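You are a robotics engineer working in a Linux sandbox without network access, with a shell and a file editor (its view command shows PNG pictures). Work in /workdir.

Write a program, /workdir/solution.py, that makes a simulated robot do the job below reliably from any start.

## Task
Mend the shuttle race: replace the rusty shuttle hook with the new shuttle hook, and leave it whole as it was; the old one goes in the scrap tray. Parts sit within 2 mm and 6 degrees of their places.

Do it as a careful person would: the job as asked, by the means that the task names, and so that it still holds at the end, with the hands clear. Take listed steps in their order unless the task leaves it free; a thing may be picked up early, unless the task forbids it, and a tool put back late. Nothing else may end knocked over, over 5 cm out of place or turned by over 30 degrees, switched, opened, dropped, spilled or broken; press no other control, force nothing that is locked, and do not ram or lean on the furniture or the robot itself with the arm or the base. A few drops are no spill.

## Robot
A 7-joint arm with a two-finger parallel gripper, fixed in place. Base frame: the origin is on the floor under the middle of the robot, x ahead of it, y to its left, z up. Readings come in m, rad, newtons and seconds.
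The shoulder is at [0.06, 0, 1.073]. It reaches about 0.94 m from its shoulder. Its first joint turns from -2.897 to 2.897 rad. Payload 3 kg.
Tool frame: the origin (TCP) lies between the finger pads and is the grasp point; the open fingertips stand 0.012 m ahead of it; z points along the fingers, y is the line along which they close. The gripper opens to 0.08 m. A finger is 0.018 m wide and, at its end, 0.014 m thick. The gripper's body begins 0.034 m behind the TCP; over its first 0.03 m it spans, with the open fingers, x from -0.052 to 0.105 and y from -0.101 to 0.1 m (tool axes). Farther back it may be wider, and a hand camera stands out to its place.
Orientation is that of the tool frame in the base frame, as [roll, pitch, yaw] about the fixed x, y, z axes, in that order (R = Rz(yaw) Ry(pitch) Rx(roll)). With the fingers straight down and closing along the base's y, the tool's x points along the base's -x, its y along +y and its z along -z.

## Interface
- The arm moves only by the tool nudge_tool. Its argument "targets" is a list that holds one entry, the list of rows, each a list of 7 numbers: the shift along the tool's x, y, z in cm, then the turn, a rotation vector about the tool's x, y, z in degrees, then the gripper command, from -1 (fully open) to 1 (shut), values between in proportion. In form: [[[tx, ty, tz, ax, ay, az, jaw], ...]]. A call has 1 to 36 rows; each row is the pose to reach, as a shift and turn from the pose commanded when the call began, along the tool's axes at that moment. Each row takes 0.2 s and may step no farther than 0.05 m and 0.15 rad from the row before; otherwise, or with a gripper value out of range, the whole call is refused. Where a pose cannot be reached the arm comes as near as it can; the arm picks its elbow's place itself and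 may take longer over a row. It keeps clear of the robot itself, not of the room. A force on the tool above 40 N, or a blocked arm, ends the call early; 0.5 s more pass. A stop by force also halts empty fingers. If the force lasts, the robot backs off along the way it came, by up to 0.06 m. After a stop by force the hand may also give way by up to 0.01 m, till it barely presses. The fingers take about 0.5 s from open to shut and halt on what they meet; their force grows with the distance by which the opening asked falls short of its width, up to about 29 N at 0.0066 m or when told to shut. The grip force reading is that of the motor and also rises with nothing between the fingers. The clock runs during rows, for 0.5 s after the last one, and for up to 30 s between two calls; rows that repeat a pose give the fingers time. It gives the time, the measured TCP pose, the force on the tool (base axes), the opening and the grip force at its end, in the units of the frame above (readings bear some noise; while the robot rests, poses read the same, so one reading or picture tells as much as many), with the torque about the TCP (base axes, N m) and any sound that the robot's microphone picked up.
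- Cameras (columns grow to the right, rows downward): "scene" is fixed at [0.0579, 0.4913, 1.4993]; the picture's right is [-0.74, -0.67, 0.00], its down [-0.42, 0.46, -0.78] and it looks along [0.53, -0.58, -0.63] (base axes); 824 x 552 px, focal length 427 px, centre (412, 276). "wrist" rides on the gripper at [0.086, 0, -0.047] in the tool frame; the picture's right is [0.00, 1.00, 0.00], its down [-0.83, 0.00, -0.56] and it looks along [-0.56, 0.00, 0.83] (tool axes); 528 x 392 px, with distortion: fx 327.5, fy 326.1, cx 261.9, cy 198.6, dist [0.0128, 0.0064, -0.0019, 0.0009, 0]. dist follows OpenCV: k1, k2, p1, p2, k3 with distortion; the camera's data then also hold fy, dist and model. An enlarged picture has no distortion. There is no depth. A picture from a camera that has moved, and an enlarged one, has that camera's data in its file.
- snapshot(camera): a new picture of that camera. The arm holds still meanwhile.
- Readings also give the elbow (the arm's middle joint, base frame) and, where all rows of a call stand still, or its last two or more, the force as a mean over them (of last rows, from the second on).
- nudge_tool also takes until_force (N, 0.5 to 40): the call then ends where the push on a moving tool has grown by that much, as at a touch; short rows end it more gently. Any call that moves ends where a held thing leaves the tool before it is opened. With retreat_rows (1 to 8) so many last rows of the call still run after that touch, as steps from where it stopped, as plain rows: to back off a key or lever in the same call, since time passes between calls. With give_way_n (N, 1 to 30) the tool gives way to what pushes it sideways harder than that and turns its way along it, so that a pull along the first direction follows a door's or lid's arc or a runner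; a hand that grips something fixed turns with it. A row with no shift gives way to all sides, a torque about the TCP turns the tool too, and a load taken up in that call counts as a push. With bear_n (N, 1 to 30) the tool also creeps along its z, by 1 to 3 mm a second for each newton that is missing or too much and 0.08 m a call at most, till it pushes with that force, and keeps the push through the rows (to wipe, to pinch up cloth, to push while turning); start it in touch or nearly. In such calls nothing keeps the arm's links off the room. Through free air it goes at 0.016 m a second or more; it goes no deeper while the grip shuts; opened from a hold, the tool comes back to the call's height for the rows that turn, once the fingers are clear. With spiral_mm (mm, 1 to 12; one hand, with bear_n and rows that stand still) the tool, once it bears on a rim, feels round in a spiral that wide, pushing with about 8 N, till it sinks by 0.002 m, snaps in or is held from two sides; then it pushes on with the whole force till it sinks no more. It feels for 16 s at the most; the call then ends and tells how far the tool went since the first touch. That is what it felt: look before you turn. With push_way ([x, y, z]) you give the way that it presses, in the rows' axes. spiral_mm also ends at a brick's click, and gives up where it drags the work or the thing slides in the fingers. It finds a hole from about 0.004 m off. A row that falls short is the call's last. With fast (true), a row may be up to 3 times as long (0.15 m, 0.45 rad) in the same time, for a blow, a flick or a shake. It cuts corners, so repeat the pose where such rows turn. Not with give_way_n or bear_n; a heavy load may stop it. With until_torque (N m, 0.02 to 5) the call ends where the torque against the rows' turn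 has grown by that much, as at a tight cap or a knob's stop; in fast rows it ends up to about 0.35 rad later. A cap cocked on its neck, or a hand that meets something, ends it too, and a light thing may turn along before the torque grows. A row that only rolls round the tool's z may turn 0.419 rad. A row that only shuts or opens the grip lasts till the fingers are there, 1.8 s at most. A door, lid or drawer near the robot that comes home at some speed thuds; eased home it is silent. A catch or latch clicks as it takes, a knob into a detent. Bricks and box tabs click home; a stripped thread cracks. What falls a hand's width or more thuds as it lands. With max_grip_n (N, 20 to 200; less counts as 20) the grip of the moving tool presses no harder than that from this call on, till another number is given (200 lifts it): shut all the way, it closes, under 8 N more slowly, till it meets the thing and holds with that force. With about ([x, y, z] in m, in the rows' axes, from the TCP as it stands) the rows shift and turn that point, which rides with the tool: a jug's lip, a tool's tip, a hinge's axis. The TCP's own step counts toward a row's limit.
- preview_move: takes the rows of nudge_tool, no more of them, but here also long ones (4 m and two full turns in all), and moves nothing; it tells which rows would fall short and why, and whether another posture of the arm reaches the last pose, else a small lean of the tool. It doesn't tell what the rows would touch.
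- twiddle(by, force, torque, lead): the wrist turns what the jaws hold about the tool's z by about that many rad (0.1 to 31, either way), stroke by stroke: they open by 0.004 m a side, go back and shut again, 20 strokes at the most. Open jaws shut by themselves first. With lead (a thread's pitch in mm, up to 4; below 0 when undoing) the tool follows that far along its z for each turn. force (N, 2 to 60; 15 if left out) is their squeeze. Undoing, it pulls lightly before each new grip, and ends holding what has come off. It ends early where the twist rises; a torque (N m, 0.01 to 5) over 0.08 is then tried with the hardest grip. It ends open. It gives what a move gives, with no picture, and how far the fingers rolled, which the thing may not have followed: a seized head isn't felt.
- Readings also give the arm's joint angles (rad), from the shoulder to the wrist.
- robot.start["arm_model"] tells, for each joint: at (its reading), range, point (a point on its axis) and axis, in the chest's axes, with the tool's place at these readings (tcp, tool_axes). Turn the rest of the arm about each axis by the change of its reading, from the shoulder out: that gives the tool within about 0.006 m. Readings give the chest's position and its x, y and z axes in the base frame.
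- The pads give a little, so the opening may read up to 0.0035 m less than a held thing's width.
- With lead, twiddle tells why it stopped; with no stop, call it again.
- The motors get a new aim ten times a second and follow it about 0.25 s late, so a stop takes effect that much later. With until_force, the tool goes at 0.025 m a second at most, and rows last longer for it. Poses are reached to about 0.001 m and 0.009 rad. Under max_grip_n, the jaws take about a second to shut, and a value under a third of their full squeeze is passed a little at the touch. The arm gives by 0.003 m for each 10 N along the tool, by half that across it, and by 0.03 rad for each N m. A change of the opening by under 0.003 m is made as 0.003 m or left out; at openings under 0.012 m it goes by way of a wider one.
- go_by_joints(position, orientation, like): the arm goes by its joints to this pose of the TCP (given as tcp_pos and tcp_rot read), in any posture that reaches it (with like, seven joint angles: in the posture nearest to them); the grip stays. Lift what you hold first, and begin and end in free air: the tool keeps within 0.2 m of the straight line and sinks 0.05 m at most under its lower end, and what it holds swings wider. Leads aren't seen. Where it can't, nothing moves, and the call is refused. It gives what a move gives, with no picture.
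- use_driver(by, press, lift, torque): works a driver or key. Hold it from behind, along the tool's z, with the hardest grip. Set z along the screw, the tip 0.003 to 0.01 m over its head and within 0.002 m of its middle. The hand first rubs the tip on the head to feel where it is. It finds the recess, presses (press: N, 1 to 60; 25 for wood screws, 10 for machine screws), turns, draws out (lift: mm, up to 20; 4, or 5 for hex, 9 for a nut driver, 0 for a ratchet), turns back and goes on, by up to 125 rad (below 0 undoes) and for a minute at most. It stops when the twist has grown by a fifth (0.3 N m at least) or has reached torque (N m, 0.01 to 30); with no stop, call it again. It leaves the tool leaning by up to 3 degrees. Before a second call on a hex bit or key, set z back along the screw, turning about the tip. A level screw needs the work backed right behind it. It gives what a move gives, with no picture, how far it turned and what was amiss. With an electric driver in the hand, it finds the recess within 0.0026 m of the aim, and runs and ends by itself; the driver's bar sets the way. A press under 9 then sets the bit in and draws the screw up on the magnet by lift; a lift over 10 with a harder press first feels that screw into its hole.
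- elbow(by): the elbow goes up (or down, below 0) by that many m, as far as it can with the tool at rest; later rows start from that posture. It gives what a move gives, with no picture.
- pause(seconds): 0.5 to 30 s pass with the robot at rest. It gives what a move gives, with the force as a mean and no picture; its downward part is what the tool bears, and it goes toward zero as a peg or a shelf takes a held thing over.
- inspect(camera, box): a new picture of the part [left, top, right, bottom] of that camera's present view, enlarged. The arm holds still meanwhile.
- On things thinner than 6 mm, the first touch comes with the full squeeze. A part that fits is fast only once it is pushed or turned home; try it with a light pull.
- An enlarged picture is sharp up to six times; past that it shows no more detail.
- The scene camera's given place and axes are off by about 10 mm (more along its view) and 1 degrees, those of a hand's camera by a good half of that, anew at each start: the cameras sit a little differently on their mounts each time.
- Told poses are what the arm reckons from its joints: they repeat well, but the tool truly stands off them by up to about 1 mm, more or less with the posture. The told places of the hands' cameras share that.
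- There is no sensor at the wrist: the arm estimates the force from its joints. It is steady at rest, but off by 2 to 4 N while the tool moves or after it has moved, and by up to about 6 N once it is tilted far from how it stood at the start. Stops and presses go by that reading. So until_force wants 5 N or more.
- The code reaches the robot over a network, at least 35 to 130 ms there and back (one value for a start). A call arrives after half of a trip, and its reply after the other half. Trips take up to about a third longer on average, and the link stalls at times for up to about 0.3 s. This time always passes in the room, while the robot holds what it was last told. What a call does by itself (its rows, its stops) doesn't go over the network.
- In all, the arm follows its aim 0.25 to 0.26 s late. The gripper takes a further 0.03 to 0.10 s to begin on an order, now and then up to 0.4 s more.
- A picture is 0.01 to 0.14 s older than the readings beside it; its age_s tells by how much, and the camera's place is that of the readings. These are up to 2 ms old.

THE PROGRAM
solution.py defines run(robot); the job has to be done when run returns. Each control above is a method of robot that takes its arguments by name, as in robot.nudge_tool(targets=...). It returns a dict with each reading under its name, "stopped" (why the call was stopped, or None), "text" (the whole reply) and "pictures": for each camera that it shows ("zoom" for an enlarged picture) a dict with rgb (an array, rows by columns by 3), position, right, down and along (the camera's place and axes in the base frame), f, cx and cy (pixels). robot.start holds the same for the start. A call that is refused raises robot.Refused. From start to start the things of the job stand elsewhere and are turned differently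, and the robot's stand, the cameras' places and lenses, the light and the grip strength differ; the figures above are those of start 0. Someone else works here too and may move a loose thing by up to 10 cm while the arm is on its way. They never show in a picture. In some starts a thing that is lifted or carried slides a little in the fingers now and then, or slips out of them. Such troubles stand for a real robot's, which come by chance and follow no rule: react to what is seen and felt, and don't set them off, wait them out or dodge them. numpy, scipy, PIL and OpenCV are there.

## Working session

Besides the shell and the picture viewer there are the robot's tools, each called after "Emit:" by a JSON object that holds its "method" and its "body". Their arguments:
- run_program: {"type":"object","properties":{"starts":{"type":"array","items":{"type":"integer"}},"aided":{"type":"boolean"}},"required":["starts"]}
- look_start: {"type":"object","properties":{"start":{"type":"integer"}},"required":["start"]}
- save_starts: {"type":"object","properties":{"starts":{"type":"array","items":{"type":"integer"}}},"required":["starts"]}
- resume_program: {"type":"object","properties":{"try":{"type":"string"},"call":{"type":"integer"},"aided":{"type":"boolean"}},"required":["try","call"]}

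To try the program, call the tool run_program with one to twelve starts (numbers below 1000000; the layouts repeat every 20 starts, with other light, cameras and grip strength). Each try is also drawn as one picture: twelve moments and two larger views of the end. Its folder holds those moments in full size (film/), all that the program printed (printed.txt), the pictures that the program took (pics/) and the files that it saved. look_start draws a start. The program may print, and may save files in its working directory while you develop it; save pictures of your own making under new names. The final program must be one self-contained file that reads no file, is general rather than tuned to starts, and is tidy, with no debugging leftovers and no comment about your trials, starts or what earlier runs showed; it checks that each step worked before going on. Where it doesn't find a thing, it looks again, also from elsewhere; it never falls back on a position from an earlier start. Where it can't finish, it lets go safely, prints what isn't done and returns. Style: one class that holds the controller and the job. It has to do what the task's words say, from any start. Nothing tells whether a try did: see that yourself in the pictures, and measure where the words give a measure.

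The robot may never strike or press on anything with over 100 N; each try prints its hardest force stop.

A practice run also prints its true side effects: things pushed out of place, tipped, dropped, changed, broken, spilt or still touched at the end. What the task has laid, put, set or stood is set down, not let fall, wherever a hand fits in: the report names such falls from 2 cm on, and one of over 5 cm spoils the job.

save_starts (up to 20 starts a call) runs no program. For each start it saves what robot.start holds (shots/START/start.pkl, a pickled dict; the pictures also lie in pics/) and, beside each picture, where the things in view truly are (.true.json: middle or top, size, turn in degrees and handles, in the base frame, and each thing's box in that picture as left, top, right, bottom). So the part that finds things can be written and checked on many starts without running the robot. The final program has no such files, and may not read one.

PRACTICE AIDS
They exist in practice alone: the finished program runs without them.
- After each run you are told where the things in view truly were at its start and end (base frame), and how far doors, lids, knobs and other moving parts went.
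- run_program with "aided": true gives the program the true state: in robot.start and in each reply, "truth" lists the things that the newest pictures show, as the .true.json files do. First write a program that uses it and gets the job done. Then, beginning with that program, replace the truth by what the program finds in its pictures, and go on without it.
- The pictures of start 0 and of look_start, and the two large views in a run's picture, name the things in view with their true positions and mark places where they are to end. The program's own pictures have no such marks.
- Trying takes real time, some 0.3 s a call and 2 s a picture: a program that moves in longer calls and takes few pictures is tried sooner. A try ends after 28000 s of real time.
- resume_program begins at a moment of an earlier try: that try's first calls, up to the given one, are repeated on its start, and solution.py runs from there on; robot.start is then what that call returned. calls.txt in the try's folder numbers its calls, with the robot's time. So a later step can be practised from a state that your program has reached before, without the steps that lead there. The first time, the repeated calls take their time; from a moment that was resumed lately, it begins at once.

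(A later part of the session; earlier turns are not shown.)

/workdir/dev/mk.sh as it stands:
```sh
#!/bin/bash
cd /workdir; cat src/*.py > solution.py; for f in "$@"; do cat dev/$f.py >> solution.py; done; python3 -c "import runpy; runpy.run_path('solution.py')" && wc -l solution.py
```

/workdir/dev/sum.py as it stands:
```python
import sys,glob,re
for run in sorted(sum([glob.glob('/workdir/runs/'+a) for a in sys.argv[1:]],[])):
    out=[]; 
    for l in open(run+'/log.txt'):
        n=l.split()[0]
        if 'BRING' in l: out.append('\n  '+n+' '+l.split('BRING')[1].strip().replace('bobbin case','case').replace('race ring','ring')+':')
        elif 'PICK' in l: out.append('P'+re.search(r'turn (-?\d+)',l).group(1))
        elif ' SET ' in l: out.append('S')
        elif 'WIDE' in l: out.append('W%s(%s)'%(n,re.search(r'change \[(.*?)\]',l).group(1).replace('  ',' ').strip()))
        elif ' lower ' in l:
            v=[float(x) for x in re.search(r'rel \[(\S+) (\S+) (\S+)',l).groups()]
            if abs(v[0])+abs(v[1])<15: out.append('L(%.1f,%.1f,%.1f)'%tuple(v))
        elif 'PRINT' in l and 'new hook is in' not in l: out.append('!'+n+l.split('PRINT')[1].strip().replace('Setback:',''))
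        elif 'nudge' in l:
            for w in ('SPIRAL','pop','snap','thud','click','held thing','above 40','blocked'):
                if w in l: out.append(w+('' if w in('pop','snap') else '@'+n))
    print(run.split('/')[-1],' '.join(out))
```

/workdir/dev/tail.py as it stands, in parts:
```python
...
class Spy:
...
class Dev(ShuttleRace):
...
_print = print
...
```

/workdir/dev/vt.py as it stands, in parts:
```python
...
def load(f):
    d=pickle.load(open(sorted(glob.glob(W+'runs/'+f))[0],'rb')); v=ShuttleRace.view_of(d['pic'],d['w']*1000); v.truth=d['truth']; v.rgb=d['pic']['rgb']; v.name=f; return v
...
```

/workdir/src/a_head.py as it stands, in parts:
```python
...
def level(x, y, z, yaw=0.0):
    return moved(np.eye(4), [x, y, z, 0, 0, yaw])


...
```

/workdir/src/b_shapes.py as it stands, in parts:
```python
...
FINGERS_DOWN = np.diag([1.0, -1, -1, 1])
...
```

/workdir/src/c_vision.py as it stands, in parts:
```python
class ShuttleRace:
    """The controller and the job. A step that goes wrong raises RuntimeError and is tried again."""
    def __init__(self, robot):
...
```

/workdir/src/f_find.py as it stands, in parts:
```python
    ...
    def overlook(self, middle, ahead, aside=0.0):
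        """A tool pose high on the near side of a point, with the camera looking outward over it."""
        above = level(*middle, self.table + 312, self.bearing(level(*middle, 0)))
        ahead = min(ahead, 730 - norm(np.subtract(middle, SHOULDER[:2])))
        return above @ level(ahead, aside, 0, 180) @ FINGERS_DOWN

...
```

```bash
cd /workdir && python3 dev/sum.py '034*' | grep -v '^ *[0-9]* [a-z ]*: P-\?[0-9]* \(pop \)\?S $' | head -120; echo; grep -v nudge runs/034_start45/log.txt | cut -c1-190 | head -70
```

```text
034_start40 
  99 new hook race: P-51 S P-10 L(0.2,-0.6,0.1) 
  132 ring race: P-30 !139 the fingers missed the race ring. P-30 L(0.4,-0.2,0.8) snap 
  170 bobbin race: P-18 L(-0.2,0.1,-0.3) 
  193 case race: P-12 L(0.1,0.0,1.2) snap
034_start41 !23 the race block is not where it was. 
  102 rusty hook tray: P-0 W113(-0.2  0.03 -0.03) S 
  121 new hook race: P-0 L(0.1,-0.5,0.3) 
  139 ring race: P30 L(-0.0,-0.1,1.2) snap 
  162 bobbin race: P-18 L(-0.1,-0.4,0.3) 
  182 case race: P-12 L(-0.2,-0.2,2.2) snap
034_start42 
  99 new hook race: P-52 W110(1.2 0.05 4.65) S P-50 W127(-0.04 -0.05 0.01) L(0.5,-0.3,0.0) 
  136 ring race: P-30 held thing@145 !145 the race ring slipped out of the fingers. P-30 L(0.6,0.2,1.2) snap 
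  175 bobbin race: P-18 !182 the fingers missed the bobbin. P18 L(-0.0,0.1,-0.2) 
  208 case race: P12 L(0.6,-0.2,1.1) snap
034_start43 
  99 new hook race: P0 L(0.4,-0.5,4.6) L(0.2,-0.1,4.8) L(-0.3,-0.6,0.2) 
  143 ring race: P-30 L(-0.3,-0.3,1.9) snap 
  169 bobbin race: P-18 !176 the fingers missed the bobbin. P-18 L(0.4,-0.1,0.0) 
  206 case race: P-12 L(0.3,0.1,1.4) snap
034_start45 !23 the race block is not where it was. !46 the race block is not where it was. !69 the race block is not where it was. !69Stopped: the bench was not made out. Not done: bobbin case to the mat, bobbin to the mat, race ring to the mat, rusty hook to the tray, new hook to the race, race ring to the race, bobbin to the race, bobbin case to the race
034_start47 
  78 rusty hook tray: P-0 W90(-0.15 -0.06 -0.04) S 
  98 new hook race: P-0 L(-0.2,-0.0,-0.6) 
  120 ring race: P-30 L(0.3,0.1,1.2) snap 
  143 bobbin race: P-18 !150 the fingers missed the bobbin. P-18 L(0.0,-0.6,0.5) 
  177 case race: P-12 L(0.4,-0.5,1.5) snap
034_start48 
  83 rusty hook tray: P30 W94(0.03 -0.06 0.05) S 
  102 new hook race: P-40 L(-0.2,-0.5,0.4) 
  123 ring race: P30 held thing@132 !132 the race ring slipped out of the fingers. P30 !143 the fingers met something over the race ring. P-10 L(0.1,0.1,1.2) snap 
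  174 bobbin race: P54 L(0.3,0.4,-0.1) 
  192 case race: P36 L(0.0,-0.1,0.8) snap
034_start51 
  99 new hook race: P0 L(0.3,0.2,-0.5) 
  119 ring race: P-30 L(0.4,-0.2,1.1) snap 
  142 bobbin race: P-18 L(-0.5,0.1,-0.5) 
  165 case race: P-12 L(-0.4,0.6,0.9) snap
034_start55 
  23 case mat: P-12 pop snap pop S 
  99 new hook race: P-0 L(0.5,0.5,0.1) 
  122 ring race: P-30 !129 the fingers missed the race ring. P117 S P-70 L(0.1,-0.4,19.6) SPIRAL@172 L(-0.1,-0.3,19.6) SPIRAL@184 L(-0.7,0.1,19.7) SPIRAL@194 L(0.8,-0.1,19.8) SPIRAL@202 S P-50 L(0.6,0.3,1.4) snap 
  236 bobbin race: P-18 L(0.2,0.4,-0.1) 
  260 case race: P-12 L(0.4,0.1,1.8) snap
034_start64 
  98 new hook race: P20 L(0.2,-0.4,3.4) L(0.1,-0.3,0.7) 
  129 ring race: P30 L(0.1,-0.4,1.2) snap 
  154 bobbin race: P-18 L(-0.4,-0.4,-0.3) 
  177 case race: P-12 L(0.1,0.3,0.9) snap
034_start66 
  97 new hook race: P-0 L(0.4,-0.4,-0.1) 
  115 ring race: P-30 L(0.6,0.1,1.4) snap 
  143 bobbin race: P-18 L(-0.1,-0.2,-0.2) 
  161 case race: P-12 L(0.5,-0.1,0.8) snap
034_start69 
  98 new hook race: P0 L(0.2,-0.3,-0.4) 
  115 ring race: P30 L(0.1,-0.1,1.6) snap 
  144 bobbin race: P-18 L(0.1,-0.2,-0.1) 
  163 case race: P-12 L(0.1,-0.2,0.9) snap

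  4   5.4   look [-94.0 441.0 1092.6 y-145.1 t0.2]
  7   8.8   look [-5.6 506.4 1092.2 y-125.6 t0.3]
  9   9.6   look [-5.5 506.5 1092.2 y-125.7 t0.3]
 11  10.5   look [-5.5 506.5 1092.2 y-125.7 t0.3]
 13  11.3   look [-5.5 506.5 1092.2 y-125.7 t0.3]
 15  12.2   look [-5.6 506.5 1092.2 y-125.7 t0.3]
 15  12.2  spot 7 race ring 220 [100.5 798.3 814.0 y-0.0 t0.0] m 0.71  TRUE [105.0 801.0 811.0 y96.0 t0]
 15  12.2  spot 7 race ring 220 [108.5 814.0 799.1 y-0.0 t0.0] m 0.62  TRUE [105.0 801.0 811.0 y96.0 t0]
 15  12.2  spot 7 race ring 220 [92.2 782.4 829.0 y0.0 t0.0] m 0.68  TRUE [105.0 801.0 811.0 y96.0 t0]
 15  12.2  spot 7 bobbin case 10 [100.5 797.5 818.0 y95.2 t0.0] m 0.89  TRUE [104.2 801.3 815.0 y96.0 t0]
 15  12.2  spot 7 block 10 [100.5 798.5 780.0 y96.3 t0.0] m 0.65  TRUE [105.0 801.0 777.0 y96.0 t0]
 15  12.2  spot 7 block 10 [100.5 798.6 780.0 y96.3 t0.0] m 0.65 rel [0.0 -0.0 -0.0 y-0.0 t0.0] TRUE [105.0 801.0 777.0 y96.0 t0]
 15  12.2  spot 9 block 10 [100.6 798.3 780.0 y95.8 t0.0] m 0.70 rel [-0.2 -0.1 -0.0 y-0.5 t0.0] TRUE [105.0 801.0 777.0 y96.0 t0]
 15  12.2  spot 11 block 10 [100.6 798.3 780.0 y95.8 t0.0] m 0.69 rel [-0.2 -0.0 -0.0 y-0.5 t0.0] TRUE [105.0 801.0 777.0 y96.0 t0]
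 15  12.2  spot 13 block 10 [100.6 798.3 780.0 y95.8 t0.0] m 0.70 rel [-0.2 -0.0 -0.0 y-0.5 t0.0] TRUE [105.0 801.0 777.0 y96.0 t0]
 15  12.2  CAL [-1.12  4.75 -2.92] [ 0.19 -0.23 -0.02] f 0.00 [102.3 798.6 776.8 y96.0 t0.0] TRUE [105.0 801.0 777.0 y96.0 t0]
 15  12.2  spot 7 tray 240 [100.5 563.4 776.9 y9.7 t0.0] m 0.79  TRUE [101.0 567.0 777.0 y-170.0 t0]
 15  12.2  spot 9 tray 240 [100.7 563.5 776.9 y9.7 t0.0] m 0.78  TRUE [101.0 567.0 777.0 y-170.0 t0]
 15  12.2  spot 7 new hook 240 [66.2 665.8 776.8 y59.8 t0.0] m 0.81  TRUE [67.7 668.0 777.0 y61.0 t0]
 15  12.2  spot 7 new hook 40 [100.4 564.0 780.8 y0.8 t0.0] m 0.00  TRUE [67.7 668.0 777.0 y61.0 t0]
 15  12.2  spot 7 new hook 55 [95.2 804.2 800.9 y-4.5 t0.0] m 0.58 rel [6.3 6.4 24.0 y-100.5 t0.0] TRUE [67.7 668.0 777.0 y61.0 t0]
 15  12.2  spot 7 new hook 10 [102.4 806.8 812.8 y-165.0 t0.0] m 0.60 rel [8.2 -1.0 36.0 y99.1 t0.0] TRUE [67.7 668.0 777.0 y61.0 t0]
 15  12.2  spot 7 new hook 15 [99.7 801.2 817.8 y-165.3 t0.0] m 0.60 rel [2.9 2.3 41.0 y98.8 t0.0] TRUE [67.7 668.0 777.0 y61.0 t0]
 15  12.2  spot 9 new hook 240 [66.4 665.7 776.8 y59.9 t0.0] m 0.81  TRUE [67.7 668.0 777.0 y61.0 t0]
 15  12.2  spot 9 new hook 40 [98.2 564.8 780.8 y1.0 t0.0] m 0.00  TRUE [67.7 668.0 777.0 y61.0 t0]
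 15  12.2  spot 9 new hook 55 [114.1 827.4 800.9 y-59.9 t0.0] m 0.61  TRUE [67.7 668.0 777.0 y61.0 t0]
 15  12.2  spot 9 new hook 10 [102.3 806.0 812.8 y-167.3 t0.0] m 0.60 rel [7.4 -0.8 36.0 y96.7 t0.0] TRUE [67.7 668.0 777.0 y61.0 t0]
 15  12.2  spot 9 new hook 15 [105.9 807.7 817.9 y-67.6 t0.0] m 0.61 rel [8.7 -4.5 41.0 y-163.6 t0.0] TRUE [67.7 668.0 777.0 y61.0 t0]
 17  19.0   look [-4.7 507.2 1092.2 y-125.2 t0.3]
 19  19.9   look [-4.8 507.2 1092.3 y-125.2 t0.3]
 21  20.7   look [-4.8 507.2 1092.3 y-125.2 t0.3]
 23  21.6   look [-4.8 507.2 1092.3 y-125.2 t0.3]
 23  21.6  spot 23 block 20 [102.1 798.9 776.9 y96.3 t0.0] m 0.41 rel [0.4 0.2 0.0 y0.3 t0.0] TRUE [105.0 801.0 777.0 y96.0 t0]
 23  21.6 PRINT Setback: the race block is not where it was.
 27  24.8   look [-4.8 507.2 1092.3 y-125.2 t0.3]
 30  27.3   look [-4.8 507.2 1092.3 y-125.2 t0.3]
 32  28.2   look [-4.8 507.2 1092.3 y-125.2 t0.3]
 34  29.0   look [-4.8 507.2 1092.3 y-125.2 t0.3]
 36  29.8   look [-4.8 507.2 1092.3 y-125.2 t0.3]
 38  30.7   look [-4.8 507.2 1092.3 y-125.2 t0.3]
 38  30.7  spot 30 race ring 220 [100.5 798.5 814.0 y0.0 t0.0] m 0.73 rel [0.1 1.8 37.2 y-96.0 t0.0] TRUE [105.0 801.0 811.0 y96.0 t0]
 38  30.7  spot 30 race ring 220 [108.3 814.2 799.1 y-0.0 t0.0] m 0.62 rel [14.9 -7.6 22.2 y-96.0 t0.0] TRUE [105.0 801.0 811.0 y96.0 t0]
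 38  30.7  spot 30 race ring 220 [92.1 782.6 829.0 y-0.0 t0.0] m 0.71 rel [-14.9 11.8 52.1 y-96.0 t0.0] TRUE [105.0 801.0 811.0 y96.0 t0]
 38  30.7  spot 30 bobbin case 10 [100.3 797.9 818.0 y95.5 t0.0] m 0.89 rel [-0.4 2.0 41.2 y-0.5 t0.0] TRUE [104.2 801.3 815.0 y96.0 t0]
 38  30.7  spot 30 block 10 [100.7 798.6 780.0 y96.0 t0.0] m 0.66 rel [0.3 1.5 3.2 y0.0 t0.0] TRUE [105.0 801.0 777.0 y96.0 t0]
 38  30.7  spot 30 block 10 [100.7 798.7 780.0 y96.0 t0.0] m 0.66 rel [0.0 0.0 -0.0 y0.0 t0.0] TRUE [105.0 801.0 777.0 y96.0 t0]
 38  30.7  spot 32 block 10 [100.8 798.6 780.0 y96.0 t0.0] m 0.65 rel [-0.0 -0.0 -0.0 y-0.0 t0.0] TRUE [105.0 801.0 777.0 y96.0 t0]
 38  30.7  spot 34 block 10 [100.8 798.6 780.0 y96.0 t0.0] m 0.66 rel [-0.1 -0.0 -0.0 y-0.0 t0.0] TRUE [105.0 801.0 777.0 y96.0 t0]
 38  30.7  spot 36 block 10 [100.7 798.6 780.0 y96.0 t0.0] m 0.67 rel [-0.0 0.0 -0.0 y-0.0 t0.0] TRUE [105.0 801.0 777.0 y96.0 t0]
 38  30.7  CAL [-0.84  4.77 -2.93] [ 0.11 -0.23 -0.01] f -0.00 [102.6 799.3 777.1 y96.0 t0.0] TRUE [105.0 801.0 777.0 y96.0 t0]
 38  30.7  spot 30 tray 240 [100.2 566.9 777.2 y9.7 t0.0] m 0.92  TRUE [101.0 567.0 777.0 y-170.0 t0]
 38  30.7  spot 32 tray 240 [100.2 566.9 777.2 y9.7 t0.0] m 0.91  TRUE [101.0 567.0 777.0 y-170.0 t0]
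 38  30.7  spot 30 new hook 240 [66.3 666.4 777.1 y58.0 t0.0] m 0.79  TRUE [67.7 668.0 777.0 y61.0 t0]
 38  30.7  spot 30 new hook 40 [101.3 565.9 781.1 y-0.7 t0.0] m 0.00  TRUE [67.7 668.0 777.0 y61.0 t0]
 38  30.7  spot 30 new hook 55 [109.5 823.1 801.1 y-165.0 t0.0] m 0.55  TRUE [67.7 668.0 777.0 y61.0 t0]
 38  30.7  spot 30 new hook 10 [102.4 806.9 813.1 y-169.3 t0.0] m 0.58 rel [7.5 -0.6 36.0 y94.7 t0.0] TRUE [67.7 668.0 777.0 y61.0 t0]
 38  30.7  spot 30 new hook 15 [107.0 808.6 818.2 y-72.4 t0.0] m 0.61 rel [8.8 -5.3 41.0 y-168.4 t0.0] TRUE [67.7 668.0 777.0 y61.0 t0]
 38  30.7  spot 32 new hook 240 [66.4 666.4 777.1 y58.4 t0.0] m 0.78  TRUE [67.7 668.0 777.0 y61.0 t0]
 38  30.7  spot 32 new hook 40 [99.2 569.2 781.1 y-0.1 t0.0] m 0.00  TRUE [67.7 668.0 777.0 y61.0 t0]
 38  30.7  spot 32 new hook 55 [109.4 822.9 801.1 y-164.9 t0.0] m 0.55  TRUE [67.7 668.0 777.0 y61.0 t0]
 38  30.7  spot 32 new hook 10 [102.8 808.2 813.1 y-163.8 t0.0] m 0.59 rel [8.8 -1.1 36.0 y100.2 t0.0] TRUE [67.7 668.0 777.0 y61.0 t0]
 38  30.7  spot 32 new hook 15 [107.2 808.6 818.2 y-74.0 t0.0] m 0.61 rel [8.7 -5.5 41.0 y-169.9 t0.0] TRUE [67.7 668.0 777.0 y61.0 t0]
 40  37.5   look [-4.8 507.2 1092.3 y-125.2 t0.3]
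 42  38.3   look [-4.8 507.2 1092.3 y-125.2 t0.3]
 44  39.2   look [-4.8 507.2 1092.3 y-125.2 t0.3]
 46  40.0   look [-4.8 507.2 1092.3 y-125.2 t0.3]
 46  40.0  spot 46 block 20 [102.3 800.1 777.1 y96.1 t0.0] m 0.42 rel [0.8 0.3 -0.0 y0.2 t0.0] TRUE [105.0 801.0 777.0 y96.0 t0]
 46  40.0 PRINT Setback: the race block is not where it was.
 50  43.2   look [-4.8 507.2 1092.3 y-125.2 t0.3]
 53  45.5   look [-4.8 507.2 1092.3 y-125.2 t0.3]
```

```bash
cd /workdir && grep nudge runs/034_start45/log.txt | cut -c1-220 | head -20; head -30 runs/034_start45/calls.txt | cut -c1-400; echo; grep nudge runs/034_start41/log.txt | cut -c1-220 | head -20
```

```text
  1   0.8    nudge 1 [  0.03   0.02 -13.4    0.    -0.    -0.    -1.  ]  -> [-251.9  324.4 1092.1] F [-0.2, -0.4, -2.0] w 80.1  
  2   4.0    nudge 16 [-379.79  278.58   -0.22    0.16   -0.03  -83.53   -1.  ]  -> [ -93.3  440.9 1092.3] F [-1.3, 0.0, -1.1] w 80.1  
  3   5.4    nudge 2 [0.   0.   0.   0.   0.   0.   0.68]  -> [ -93.9  440.3 1092.2] F [-0.5, -1.6, -1.3] w 12.6  
  5   6.9    nudge 2 [ 0.  0.  0.  0.  0.  0. -1.]  -> [ -93.9  440.3 1092.3] F [-0.6, -1.6, -1.3] w 79.5  
  6   8.8    nudge 10 [-274.89    7.29    0.38    0.09    0.04  -48.75   -1.  ]  -> [  -5.4  506.  1091.8] F [-0.2, -1.9, -1.7] w 79.5  
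  8   9.6    nudge 6 [-136.25  -97.24    0.78   -0.29   -0.02  -29.25   -1.  ]  -> [  -5.4  506.  1091.9] F [-0.2, -1.8, -1.7] w 79.5  
 10  10.5    nudge 5 [-106.86  -44.75    0.67   -0.32    0.02  -29.3    -1.  ]  -> [  -5.4  506.  1091.9] F [-0.2, -1.8, -1.7] w 79.5  
 12  11.3    nudge 7 [-200.03  -26.84    0.72   -0.32    0.02  -29.31   -1.  ]  -> [  -5.4  506.  1091.9] F [-0.2, -1.9, -1.7] w 79.5  
 14  12.2    nudge 5 [-77.95 -95.38   0.87  -0.32   0.02 -29.31  -1.  ]  -> [  -5.4  506.  1091.9] F [-0.2, -1.8, -1.6] w 79.5  
 16  19.0    nudge 20 [-224.22   34.71  103.62   -0.29   -0.25 -119.65   -1.  ]  -> [  -4.7  506.5 1091.9] F [0.0, -0.4, -0.7] w 79.5  
 18  19.9    nudge 20 [-261.31   57.45  213.58   -0.27   -0.23 -119.14   -1.  ]  -> [  -4.8  506.5 1092. ] F [0.1, -0.6, -0.7] w 79.5  
 20  20.7    nudge 20 [-310.12   62.05  235.72   -0.27   -0.21 -119.13   -1.  ]  -> [  -4.8  506.5 1092. ] F [0.1, -0.4, -0.7] w 79.5  
 22  21.6    nudge 20 [-299.45   81.19  213.6    -0.28   -0.22 -119.13   -1.  ]  -> [  -4.8  506.5 1092. ] F [0.2, -0.4, -0.6] w 79.5  
 24  22.6    nudge 1 [-0. -0.  0. -0.  0. -0. -1.]  -> [  -4.8  506.5 1092. ] F [0.1, -0.4, -0.7] w 79.5  
 25  23.4    nudge 6 [-155.01  -52.81    0.46   -0.2    -0.05  -28.7    -1.  ]  -> [  -4.8  506.5 1092. ] F [0.1, -0.4, -0.7] w 79.5  
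 26  24.8    nudge 2 [0.   0.   0.   0.   0.   0.   0.68]  -> [  -4.8  506.5 1092. ] F [0.0, -0.5, -0.8] w 12.6  
 28  26.5    nudge 2 [ 0.  0.  0.  0.  0.  0. -1.]  -> [  -4.8  506.5 1092. ] F [0.2, -0.4, -0.7] w 79.8  
 29  27.3    nudge 9 [-258.35  -64.64    0.5    -0.2    -0.05  -28.7    -1.  ]  -> [  -4.8  506.5 1092. ] F [0.1, -0.4, -0.8] w 79.8  
 31  28.2    nudge 5 [-64.27 -22.6    0.49  -0.29   0.04 -28.79  -1.  ]  -> [  -4.8  506.5 1092. ] F [0.2, -0.4, -0.8] w 79.8  
 33  29.0    nudge 7 [-200.55   40.87    0.45   -0.29    0.04  -28.79   -1.  ]  -> [  -4.8  506.5 1092. ] F [0.2, -0.4, -0.8] w 79.8  
1 0.8 s nudge_tool
2 4.0 s nudge_tool
3 5.4 s nudge_tool
4 5.4 s inspect
5 6.9 s nudge_tool
6 8.8 s nudge_tool
7 8.8 s inspect
8 9.6 s nudge_tool
9 9.7 s inspect
10 10.5 s nudge_tool
11 10.6 s inspect
12 11.3 s nudge_tool
13 11.4 s inspect
14 12.2 s nudge_tool
15 12.2 s inspect
16 19.0 s nudge_tool
17 19.1 s inspect
18 19.9 s nudge_tool
19 19.9 s inspect
20 20.7 s nudge_tool
21 20.8 s inspect
22 21.6 s nudge_tool
23 21.6 s inspect
24 22.6 s nudge_tool
25 23.4 s nudge_tool
26 24.8 s nudge_tool
27 24.8 s inspect
28 26.5 s nudge_tool
29 27.3 s nudge_tool
30 27.4 s inspect

  1   0.8    nudge 1 [ 0.  0.  0. -0.  0.  0. -1.]  -> [  73.8  432.7 1107.3] F [0.1, 0.0, -0.2] w 80.0  
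  2   4.4    nudge 15 [-36.53 138.23  15.22  -0.03  -0.03 -85.03  -1.  ]  -> [ 110.7  570.8 1091.8] F [1.0, -0.6, 1.3] w 80.0  
  3   6.0    nudge 2 [0.   0.   0.   0.   0.   0.   0.68]  -> [ 110.7  570.7 1091.7] F [1.0, -0.5, 0.8] w 12.7  
  5   7.7    nudge 2 [ 0.  0.  0.  0.  0.  0. -1.]  -> [ 110.7  570.7 1091.7] F [0.8, -0.3, 0.8] w 80.0  
  6   8.5    nudge 1 [-0.19  0.24 -0.32  0.03  0.   -0.05 -1.  ]  -> [ 110.6  570.6 1092.9] F [0.9, -0.7, 1.3] w 80.0  
  8   9.6    nudge 2 [ 39.81 -29.63   0.83   0.13  -0.01  -0.08  -1.  ]  -> [ 136.5  529.  1091.2] F [0.3, 1.3, 0.7] w 80.0  
 10  10.7    nudge 2 [ 0.23 59.99 -0.33  0.18  0.05 -0.07 -1.  ]  -> [  76.2  533.4 1091.2] F [2.2, 0.6, 1.7] w 80.0  
 12  12.2    nudge 4 [-90.7  -30.41  -0.05  -0.32   0.22  -0.05  -1.  ]  -> [ 115.4  621.8 1091.5] F [0.7, 0.6, 0.3] w 80.0  
 14  14.1    nudge 5 [140.61   0.45   0.19   0.21  -0.19  -0.    -1.  ]  -> [ 102.5  481.8 1092.1] F [0.2, 1.1, 1.6] w 80.0  
 16  22.8    nudge 9 [-207.29   31.51   99.61    0.21    0.03  -52.14   -1.  ]  -> [ 88.7 690.9 993.1] F [1.0, -1.4, 0.8] w 80.0  
 18  24.3    nudge 4 [-29.43 -34.56 110.33  -0.12  -0.33   0.41  -1.  ]  -> [ 91.8 736.5 883.2] F [-0.6, 0.6, 1.7] w 80.0  
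 20  25.4    nudge 2 [ -7.61 -33.75  22.24  -0.08  -0.03  -0.2   -1.  ]  -> [109.1 765.7 860.5] F [1.7, -0.7, 1.8] w 80.0  
 22  26.5    nudge 2 [-22.18  -0.42 -22.16  -0.07   0.    -0.18  -1.  ]  -> [ 93.4 781.3 882.5] F [1.6, 0.7, 2.1] w 80.0  
 24  29.1    nudge 9 [   0.05   -0.61 -209.82   -0.     -0.      0.     -1.  ]  -> [  93.6  781.  1058.1] F [0.8, 0.7, 0.2] w 80.0  
 25  31.9    nudge 9 [154.29 142.75 -34.89  -0.3    0.15  52.38  -1.  ]  -> [ 110.4  570.7 1092.5] F [-0.3, 0.5, 1.7] w 80.0  
 26  33.3    nudge 2 [0.   0.   0.   0.   0.   0.   0.68]  -> [ 110.4  570.8 1092.4] F [-0.3, 0.5, 1.7] w 12.7  
 28  35.0    nudge 2 [ 0.  0.  0.  0.  0.  0. -1.]  -> [ 110.4  570.9 1092.4] F [-0.2, 0.3, 1.7] w 80.0  
 29  36.4    nudge 4 [-85.54 -59.45  -0.31   0.38  -0.11  -0.17  -1.  ]  -> [ 176.8  651.  1093. ] F [-0.3, -0.1, 1.8] w 80.0  
 31  38.5    nudge 7 [150.45 129.38   1.02  -0.13  -0.27  -0.    -1.  ]  -> [  34.7  511.9 1091. ] F [1.0, 1.0, 0.9] w 80.0  
 33  40.4    nudge 6 [-150.57   -9.72    0.35    0.05    0.45   -0.09   -1.  ]  -> [  57.8  661.1 1092.4] F [0.6, -0.4, 1.6] w 80.0  
```

View /workdir/runs/034_start45/film.png

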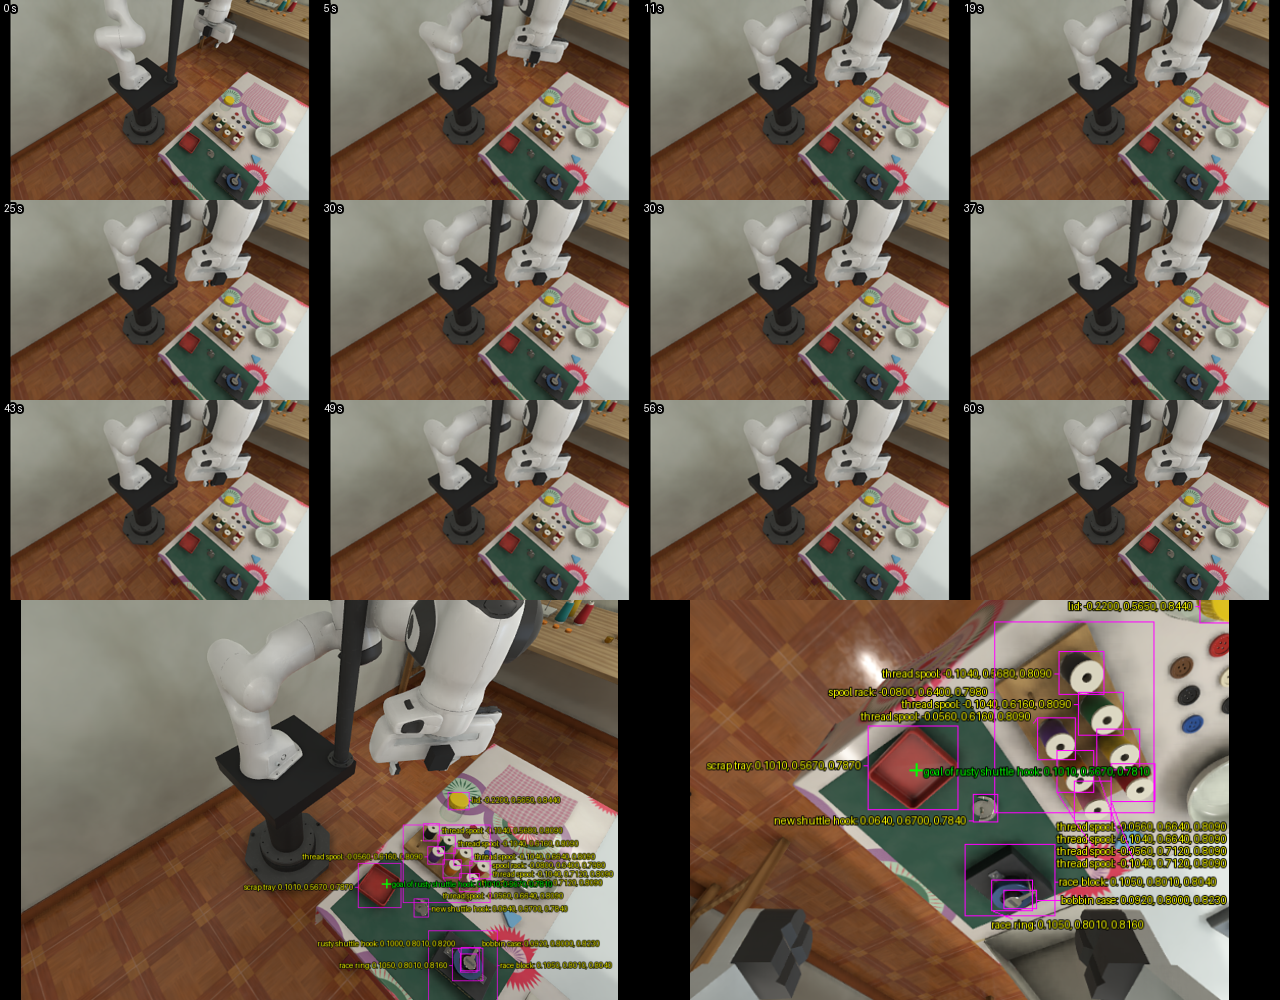

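```bash
cd /workdir && ls runs/034_start45 runs/034_start45/film; cat dev/res.py dev/ex.py dev/e1.py; python3 - <<'E'
import pickle,glob,numpy as np
for s in range(20):
    d=pickle.load(open(f'shots/{s}/start.pkl','rb'))
    p=d['pictures']['scene']
    j=[k for k in d if 'joint' in k]
    print(s, np.round(d['tcp_pos'],2), np.round(d['tcp_rot'],2), np.round(d[j[0]],2), 'cam', np.round(p['position'],2))
print(d.keys())
E
```

```text
runs/034_start45:
calls.txt
film
film.png
log.txt
meta.pkl
pics
printed.txt
solution.py

runs/034_start45/film:
00_0s.png
01_5s.png
02_11s.png
03_19s.png
04_25s.png
05_30s.png
06_30s.png
07_37s.png
08_43s.png
09_49s.png
10_56s.png
11_60s.png


def resumed(robot, state):
    spy = Spy(robot); s = Dev.__new__(Dev); s.meta = []; s.log = spy.log
    ShuttleRace.__init__(s, spy)
    for k, v in pickle.load(open('/workdir/runs/' + state, 'rb')).items(): setattr(s, k, v)
    spy.start = dict(robot.start); spy.start['pictures'] = {'wrist': dict(f=327.5, cx=261.9, cy=198.6)}
    s.jaw = 1 - s.opening / 40
    def say(*a, **k):
        if 'file' in k: return _print(*a, **k)
        spy.log('PRINT', *a); _print(*a)
    globals()['print'] = say
    return s
class Ex:
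    def __init__(e, s, name='race ring'):
        e.s = s; e.name = name; e.z0 = s.table
    def rep(e, tag):
        s = e.s; r = s.robot.last
        s.log('R', tag, 'z %.1f' % (s.tool[2, 3] - e.z0), 'F', s.force, 'T', r['ft_torque'], 'w %.1f' % s.opening, r.get('heard', ''), (r['stopped'] or '')[:50])
    def step(e, dz, tag, n=2, **k):
        e.s.nudge([level(0, 0, -dz)] * n, **k); e.rep(tag)
    def seen(e):
        s = e.s; v = s.look(s.at['block'] @ level(0, 0, 38), 42); s.measure_block(v)
        p, m = s.spot(v, e.name, s.at[e.name], 10); 
        q, m2 = s.refine(v, PARTS[e.name].outline, p, [2, 2, 2, 2, 2, 0.01 if PARTS[e.name].round else 3])
        s.log('SEEN', _xyz(inv(s.at['block']) @ p), _xyz(inv(s.at['block']) @ q), s.true(v, e.name)); return p
    def tool(e, z, turn=-30):
        return e.s.at['block'] @ level(0, 0, z, turn - 90) @ FINGERS_DOWN
    def above(e, turn=-30):
        s = e.s; s.move(s.over(s.tool), 10); s.move(e.tool(92, turn)); return e.seen()
    def press(e, turn=-30, forces=(8, 12, 16, 20, 24, 28), top=44, gap=38):
        s = e.s; s.fingers(gap); s.move(e.tool(top + 12 + 5, turn), 10); s.lower(6, 1.5); e.rep('touch')
        for f in forces:
            e.step(0, 'bear %d' % f, 5, bear_n=f)
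            if 'snap' in s.robot.last.get('heard', ''): break
    def grip(e, z=47.5, turn=-30, **k):
        s = e.s; s.fingers(74); s.move(e.tool(z + 16, turn), 15); s.move(e.tool(z, turn), 4, feel=True); s.jaw = 1.0; s.nudge([np.eye(4)] * 2, **k); e.rep('grip')
def run(robot):
    s = resumed(robot, '030_start1/state181.pkl'); s.bias = np.array([-0.08, -0.93, 0]); name = 'bobbin case'; part = PARTS[name]
    def hold(v):
        pose, m = s.refine(v, part.outline, v.tool @ s.grip, [.3, .4, .6, .03, .1, 1], axes=v.tool); g = inv(v.tool) @ pose
        s.log(' hold', g[:3, 3], 'm %.2f' % m, _xyz(pose), s.true(v, name)); s.grip = g
    s.measure_hold = hold
    s.pick(name, s.approach(name, 'race'))
    for off in ((0, 0), (2, 0), (-2, 0), (0, 2), (0, -2), (2.5, 2.5), (-1.2, 1.2)):
        s.log('=====', off)
        s.measure_block(s.hover(s.seat(name)))
        seat = level(*s.tool[:3, :2] @ off) @ s.seat(name)
        s.line_up(level(0, 0, part.rim - part.seat + 3) @ seat)
        s.lower((s.tool @ s.grip - seat)[2, 3] + 1.0)
        if (s.tool @ s.grip - seat)[2, 3] > 2.5:
            s.nudge([np.eye(4)] * 2, bear_n=9, spiral_mm=4)
            s.log('SPIRAL', _xyz(inv(s.seat(name)) @ s.tool @ s.grip), s.robot.last['text'][:400].replace('\n', ' | '))
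        hold(s.look(s.seat(name) @ level(0, 0, 8), 32)); s.log('BOBBIN', s.robot.truth.get('green bobbin'), s.robot.truth.get('race block'))
        if not s.pull_free(): break
0 [0.39 0.14 1.11] [ 3.14  0.   -3.14] [ 0.38 -0.64  0.02  2.57  0.01  1.2   0.39] cam [0.06 0.49 1.5 ]
1 [0.24 0.46 1.1 ] [-3.14  0.   -3.14] [ 1.2  -0.18  0.    2.21  0.    1.11  1.2 ] cam [0.39 0.65 1.49]
2 [0.38 0.36 1.13] [-3.14  0.    3.14] [ 0.81 -0.25  0.03  2.19  0.    1.19  0.84] cam [0.05 0.65 1.49]
3 [-0.03  0.47  1.07] [ 3.14 -0.    3.14] [ 0.71 -0.39  0.97  2.3   0.36  1.09  1.48] cam [0.21 0.65 1.34]
4 [0.25 0.48 1.09] [-3.14  0.    3.14] [ 1.18 -0.1   0.01  2.14  0.    1.1   1.19] cam [0.39 0.65 1.33]
5 [0.37 0.31 1.03] [ 3.14  0.   -3.14] [ 0.78 -0.27  0.01  2.48  0.    0.94  0.79] cam [0.06 0.5  1.34]
6 [0.05 0.4  1.03] [3.14 0.   3.14] [ 1.18 -0.44  0.42  2.61  0.21  0.95  1.44] cam [0.4  0.64 1.5 ]
7 [-0.1   0.43  1.03] [-3.14 -0.    3.14] [ 1.41 -0.26  0.5   2.42  0.15  0.95  1.81] cam [0.39 0.51 1.5 ]
8 [0.39 0.13 1.09] [-3.14  0.   -3.14] [ 0.44 -0.62 -0.05  2.62 -0.04  1.14  0.41] cam [0.06 0.65 1.5 ]
9 [0.17 0.5  1.04] [-3.14  0.    3.14] [ 1.35 -0.06  0.    2.22  0.    0.99  1.36] cam [0.39 0.65 1.33]
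10 [0.17 0.51 1.03] [-3.14  0.    3.14] [ 1.35 -0.03  0.01  2.22  0.    0.96  1.36] cam [0.05 0.65 1.33]
11 [0.24 0.35 1.04] [-3.14  0.   -3.14] [ 1.1  -0.44  0.    2.6   0.    0.98  1.1 ] cam [0.4  0.5  1.49]
12 [0.33 0.45 1.11] [-3.14  0.    3.14] [ 1.04 -0.09  0.    2.08  0.    1.15  1.04] cam [0.05 0.5  1.49]
13 [-0.06  0.47  1.11] [-3.14  0.   -3.14] [ 0.96 -0.31  0.79  2.21  0.24  1.17  1.63] cam [0.39 0.64 1.34]
14 [0.2  0.46 1.03] [3.14 0.   3.14] [ 1.28 -0.14  0.    2.35  0.    0.94  1.28] cam [0.39 0.65 1.34]
15 [0.47 0.26 1.09] [3.14 0.   3.14] [ 0.54 -0.2   0.02  2.25  0.    1.1   0.56] cam [ 0.05 -0.64  1.5 ]
16 [-0.11  0.46  1.06] [-3.14  0.   -3.14] [ 1.35 -0.19  0.56  2.28  0.12  1.02  1.84] cam [0.22 0.65 1.49]
17 [0.23 0.37 1.07] [-3.14  0.    3.14] [ 1.12 -0.41  0.02  2.5   0.01  1.05  1.13] cam [0.06 0.65 1.49]
18 [-0.17  0.37  1.13] [3.14 0.   3.14] [ 1.09 -0.61  0.86  2.28  0.46  1.32  1.73] cam [0.39 0.65 1.34]
19 [0.55 0.05 1.09] [-3.14  0.   -3.14] [ 0.11 -0.17  0.    2.21  0.    1.1   0.11] cam [ 0.05 -0.49  1.5 ]
dict_keys(['stopped', 'text', 'time', 'tcp_pos', 'tcp_rot', 'force', 'ft_torque', 'gripper_width', 'grip_force', 'joint angles', 'elbow', 'chest position', 'chest axes', 'pictures', 'arm_model'])
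```

View /workdir/runs/034_start45/film/00_0s.png

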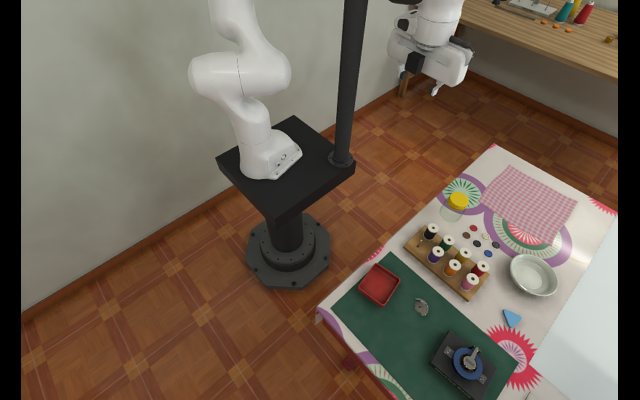

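View /workdir/runs/034_start45/film/11_60s.png

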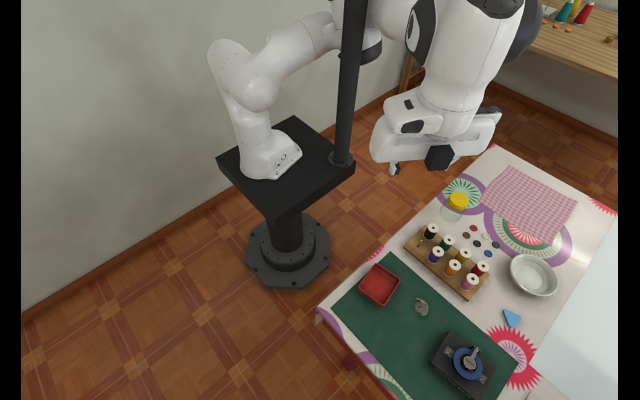

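Emit:
{"method": "save_starts", "body": {"starts": [45,65,85,105,125,145,165,185,41,61,81,101,55,75,95,115,59,79,99,119]}}

```text
shots/45: start.pkl, pics/000_scene.true.json, pics/000_wrist.true.json
shots/65: start.pkl, pics/000_scene.true.json, pics/000_wrist.true.json
shots/85: start.pkl, pics/000_scene.true.json, pics/000_wrist.true.json
shots/105: start.pkl, pics/000_scene.true.json, pics/000_wrist.true.json
shots/125: start.pkl, pics/000_scene.true.json, pics/000_wrist.true.json
shots/145: start.pkl, pics/000_scene.true.json, pics/000_wrist.true.json
shots/165: start.pkl, pics/000_scene.true.json, pics/000_wrist.true.json
shots/185: start.pkl, pics/000_scene.true.json, pics/000_wrist.true.json
shots/41: start.pkl, pics/000_scene.true.json, pics/000_wrist.true.json
shots/61: start.pkl, pics/000_scene.true.json, pics/000_wrist.true.json
shots/81: start.pkl, pics/000_scene.true.json, pics/000_wrist.true.json
shots/101: start.pkl, pics/000_scene.true.json, pics/000_wrist.true.json
shots/55: start.pkl, pics/000_scene.true.json, pics/000_wrist.true.json
shots/75: start.pkl, pics/000_scene.true.json, pics/000_wrist.true.json
shots/95: start.pkl, pics/000_scene.true.json, pics/000_wrist.true.json
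shots/115: start.pkl, pics/000_scene.true.json, pics/000_wrist.true.json
shots/59: start.pkl, pics/000_scene.true.json, pics/000_wrist.true.json
shots/79: start.pkl, pics/000_scene.true.json, pics/000_wrist.true.json
shots/99: start.pkl, pics/000_scene.true.json, pics/000_wrist.true.json
shots/119: start.pkl, pics/000_scene.true.json, pics/000_wrist.true.json
```

```bash
cd /workdir && python3 - <<'E'
import pickle,glob,numpy as np
for s in [5,45, 65, 85, 105, 125, 145, 165, 185, 1,41, 61, 81, 101, 15,55, 75, 95, 115, 19,59, 79, 99, 119]:
    d=pickle.load(open(f'shots/{s}/start.pkl','rb'))
    p=d['pictures']['scene']
    print(s, np.round(d['tcp_pos'],2), 'bearing %.0f' % np.degrees(np.arctan2(d['tcp_pos'][1], d['tcp_pos'][0]-.06)), np.round(d['joint angles'],2), 'elbow', np.round(d['elbow'],2), 'cam', np.round(p['position'],2), np.round(p['along'],2))
print(d['arm_model'])
E
cat > dev/e1.py <<'E'
def run(robot):
    spy = Spy(robot); s = Dev.__new__(Dev); s.meta = []; s.log = spy.log
    ShuttleRace.__init__(s, spy)
    _print(robot.start['text'][:1500])
    goal = level(110, 590, 1092, -92) @ FINGERS_DOWN
    s.mat = level(100, 690, 780)
    goal = s.overlook(s.mat[:2, 3], -95)
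    rows = lambda ch: [[[*(c[:3, 3] / 10).tolist(), *Rotation.from_matrix(c[:3, :3]).as_rotvec(degrees=True).tolist(), s.jaw] for c in ch]]
    path = [inv(s.tool) @ p for p in s.path(s.tool, goal, 30)]
    r = robot.preview_move(targets=rows(path)); _print('PREVIEW', {k: v for k, v in r.items() if k != 'pictures'})
    r = robot.nudge_tool(targets=rows(path)); _print('NUDGE', {k: v for k, v in r.items() if k != 'pictures'})
    try:
        r = robot.go_by_joints(position=(goal[:3, 3] / 1000).tolist(), orientation=Rotation.from_matrix(goal[:3, :3]).as_euler('xyz').tolist())
        _print('JOINTS', r['text'])
    except robot.Refused as e: _print('REFUSED', e)
    robot.snapshot(camera='scene')
E
dev/mk.sh tail res e1
```

```text
5 [0.37 0.31 1.03] bearing 45 [ 0.78 -0.27  0.01  2.48  0.    0.94  0.79] elbow [ 0.06 -0.    1.4 ] cam [0.06 0.5  1.34] [ 0.49 -0.2  -0.85]
45 [-0.25  0.32  1.08] bearing 134 [ 1.   -0.83  1.12  2.32  0.75  1.34  1.74] elbow [-0.11 -0.14  1.31] cam [0.39 0.64 1.5 ] [-0.39 -0.43 -0.82]
65 [0.35 0.34 1.12] bearing 49 [ 0.85 -0.35  0.01  2.31  0.    1.18  0.86] elbow [ 0.04 -0.02  1.4 ] cam [0.06 0.65 1.5 ] [ 0.35 -0.2  -0.92]
85 [0.06 0.43 1.05] bearing 89 [ 1.13 -0.36  0.41  2.49  0.17  0.99  1.43] elbow [ 0.01 -0.02  1.4 ] cam [0.05 0.65 1.33] [-0.09 -0.16 -0.98]
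105 [0.27 0.39 1.03] bearing 62 [ 1.07 -0.28  0.01  2.48  0.    0.94  1.07] elbow [ 0.06 -0.01  1.4 ] cam [0.06 0.65 1.34] [ 0.49 -0.09 -0.86]
125 [0.31 0.39 1.09] bearing 57 [ 1.21 -0.29 -0.2   2.33 -0.06  1.1   1.05] elbow [ 0.07 -0.02  1.4 ] cam [0.06 0.5  1.34] [ 0.46 -0.04 -0.89]
145 [-0.18  0.37  1.12] bearing 123 [ 1.03 -0.66  0.93  2.3   0.54  1.32  1.7 ] elbow [-0.08 -0.1   1.35] cam [0.21 0.65 1.5 ] [-0.38 -0.21 -0.9 ]
165 [0.32 0.37 1.1 ] bearing 55 [ 0.95 -0.31  0.    2.31  0.    1.13  0.95] elbow [ 0.05 -0.01  1.4 ] cam [0.06 0.5  1.34] [ 0.6  -0.06 -0.8 ]
185 [0.27 0.43 1.07] bearing 64 [ 1.11 -0.2   0.    2.3   0.    1.04  1.12] elbow [0.07 0.02 1.4 ] cam [0.06 0.5  1.34] [ 0.43  0.09 -0.9 ]
1 [0.24 0.46 1.1 ] bearing 69 [ 1.2  -0.18  0.    2.21  0.    1.11  1.2 ] elbow [0.07 0.02 1.4 ] cam [0.39 0.65 1.49] [-0.49  0.18 -0.85]
41 [0.07 0.43 1.11] bearing 88 [ 1.17 -0.4   0.34  2.37  0.14  1.16  1.42] elbow [ 0.02 -0.04  1.39] cam [0.39 0.5  1.34] [-0.68 -0.32 -0.66]
61 [0.37 0.31 1.05] bearing 45 [ 0.78 -0.3   0.    2.44  0.    1.    0.79] elbow [ 0.05 -0.01  1.4 ] cam [0.06 0.5  1.33] [ 0.5  -0.06 -0.86]
81 [-0.22  0.34  1.09] bearing 130 [ 1.04 -0.71  1.04  2.33  0.63  1.28  1.75] elbow [-0.09 -0.11  1.34] cam [0.39 0.65 1.34] [-0.79  0.05 -0.61]
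101 [0.15 0.47 1.11] bearing 80 [ 1.38 -0.24  0.01  2.24  0.    1.15  1.39] elbow [0.06 0.   1.4 ] cam [0.39 0.51 1.33] [-0.56  0.36 -0.74]
15 [0.47 0.26 1.09] bearing 32 [ 0.54 -0.2   0.02  2.25  0.    1.1   0.56] elbow [0.07 0.01 1.4 ] cam [ 0.05 -0.64  1.5 ] [ 0.28  0.85 -0.45]
55 [ 0.47 -0.14  1.07] bearing -19 [-0.08 -0.34 -0.24  2.41 -0.09  1.06 -0.26] elbow [ 0.03 -0.02  1.4 ] cam [0.23 0.64 1.34] [ 0.61 -0.68 -0.41]
75 [ 0.36 -0.29  1.06] bearing -44 [-0.74 -0.39 -0.03  2.52 -0.01  1.01 -0.75] elbow [0.03 0.03 1.4 ] cam [ 0.4  -0.64  1.34] [ 0.13  0.88 -0.46]
95 [ 0.31 -0.25  1.05] bearing -45 [-0.77 -0.58 -0.01  2.67 -0.01  1.04 -0.77] elbow [-0.01  0.07  1.38] cam [0.05 0.64 1.34] [ 0.02 -0.83 -0.56]
115 [ 0.36 -0.09  1.09] bearing -17 [-0.04 -0.78 -0.23  2.71 -0.17  1.2  -0.14] elbow [-0.11 -0.01  1.35] cam [0.06 0.5  1.34] [ 0.72 -0.31 -0.62]
19 [0.55 0.05 1.09] bearing 6 [ 0.11 -0.17  0.    2.21  0.    1.1   0.11] elbow [0.09 0.   1.4 ] cam [ 0.05 -0.49  1.5 ] [ 0.2   0.65 -0.74]
59 [0.07 0.38 1.03] bearing 88 [ 1.26 -0.47  0.27  2.65  0.15  0.94  1.42] elbow [ 0.02 -0.06  1.39] cam [0.22 0.64 1.34] [ 0.01 -0.6  -0.8 ]
79 [0.2  0.42 1.13] bearing 72 [ 1.24 -0.36  0.01  2.3   0.    1.21  1.25] elbow [ 0.05 -0.03  1.4 ] cam [0.06 0.65 1.34] [ 0.74 -0.3  -0.6 ]
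99 [0.06 0.47 1.06] bearing 91 [ 1.07 -0.27  0.49  2.35  0.14  1.03  1.47] elbow [0.02 0.01 1.4 ] cam [0.06 0.64 1.34] [ 0.53 -0.54 -0.65]
119 [0.35 0.44 1.07] bearing 57 [ 1.   -0.06  0.    2.15  0.    1.06  1.  ] elbow [0.09 0.05 1.39] cam [0.23 0.65 1.34] [ 0.49 -0.27 -0.83]
{'at': [0.99466, -0.06493, 0.00087, 2.14745, -0.00035, 1.05976, 0.99571], 'range': [[-2.86234, 2.86234], [-1.72788, 1.72788], [-2.86234, 2.86234], [0.10472, 3.03687], [-2.86234, 2.86234], [-0.57596, 3.12414], [-3.64774, 2.07694]], 'point': [[0.06, 0.0, 0.0], [0.06, 0.0, 0.0], [0.0488, -0.0172, 0.3153], [0.0936, 0.0519, 0.3207], [0.2977, 0.3668, 0.2046], [0.2977, 0.3668, 0.2046], [0.3456, 0.4405, 0.0975]], 'axis': [[0.0, 0.0, 1.0], [-0.8386, 0.5447, 0.0], [-0.0353, -0.0543, 0.9979], [-0.8391, 0.5439, -0.0001], [0.4743, 0.7316, -0.4897], [-0.8392, 0.5438, -0.0003], [-0.0001, -0.0007, -1.0]], 'slides': [False, False, False, False, False, False, False], 'tcp': [0.3456, 0.4405, -0.0025], 'tool_axes': [[-1.0, -0.0002, 0.0001], [-0.0002, 1.0, -0.0007], [-0.0001, -0.0007, -1.0]]}
1189 solution.py
```

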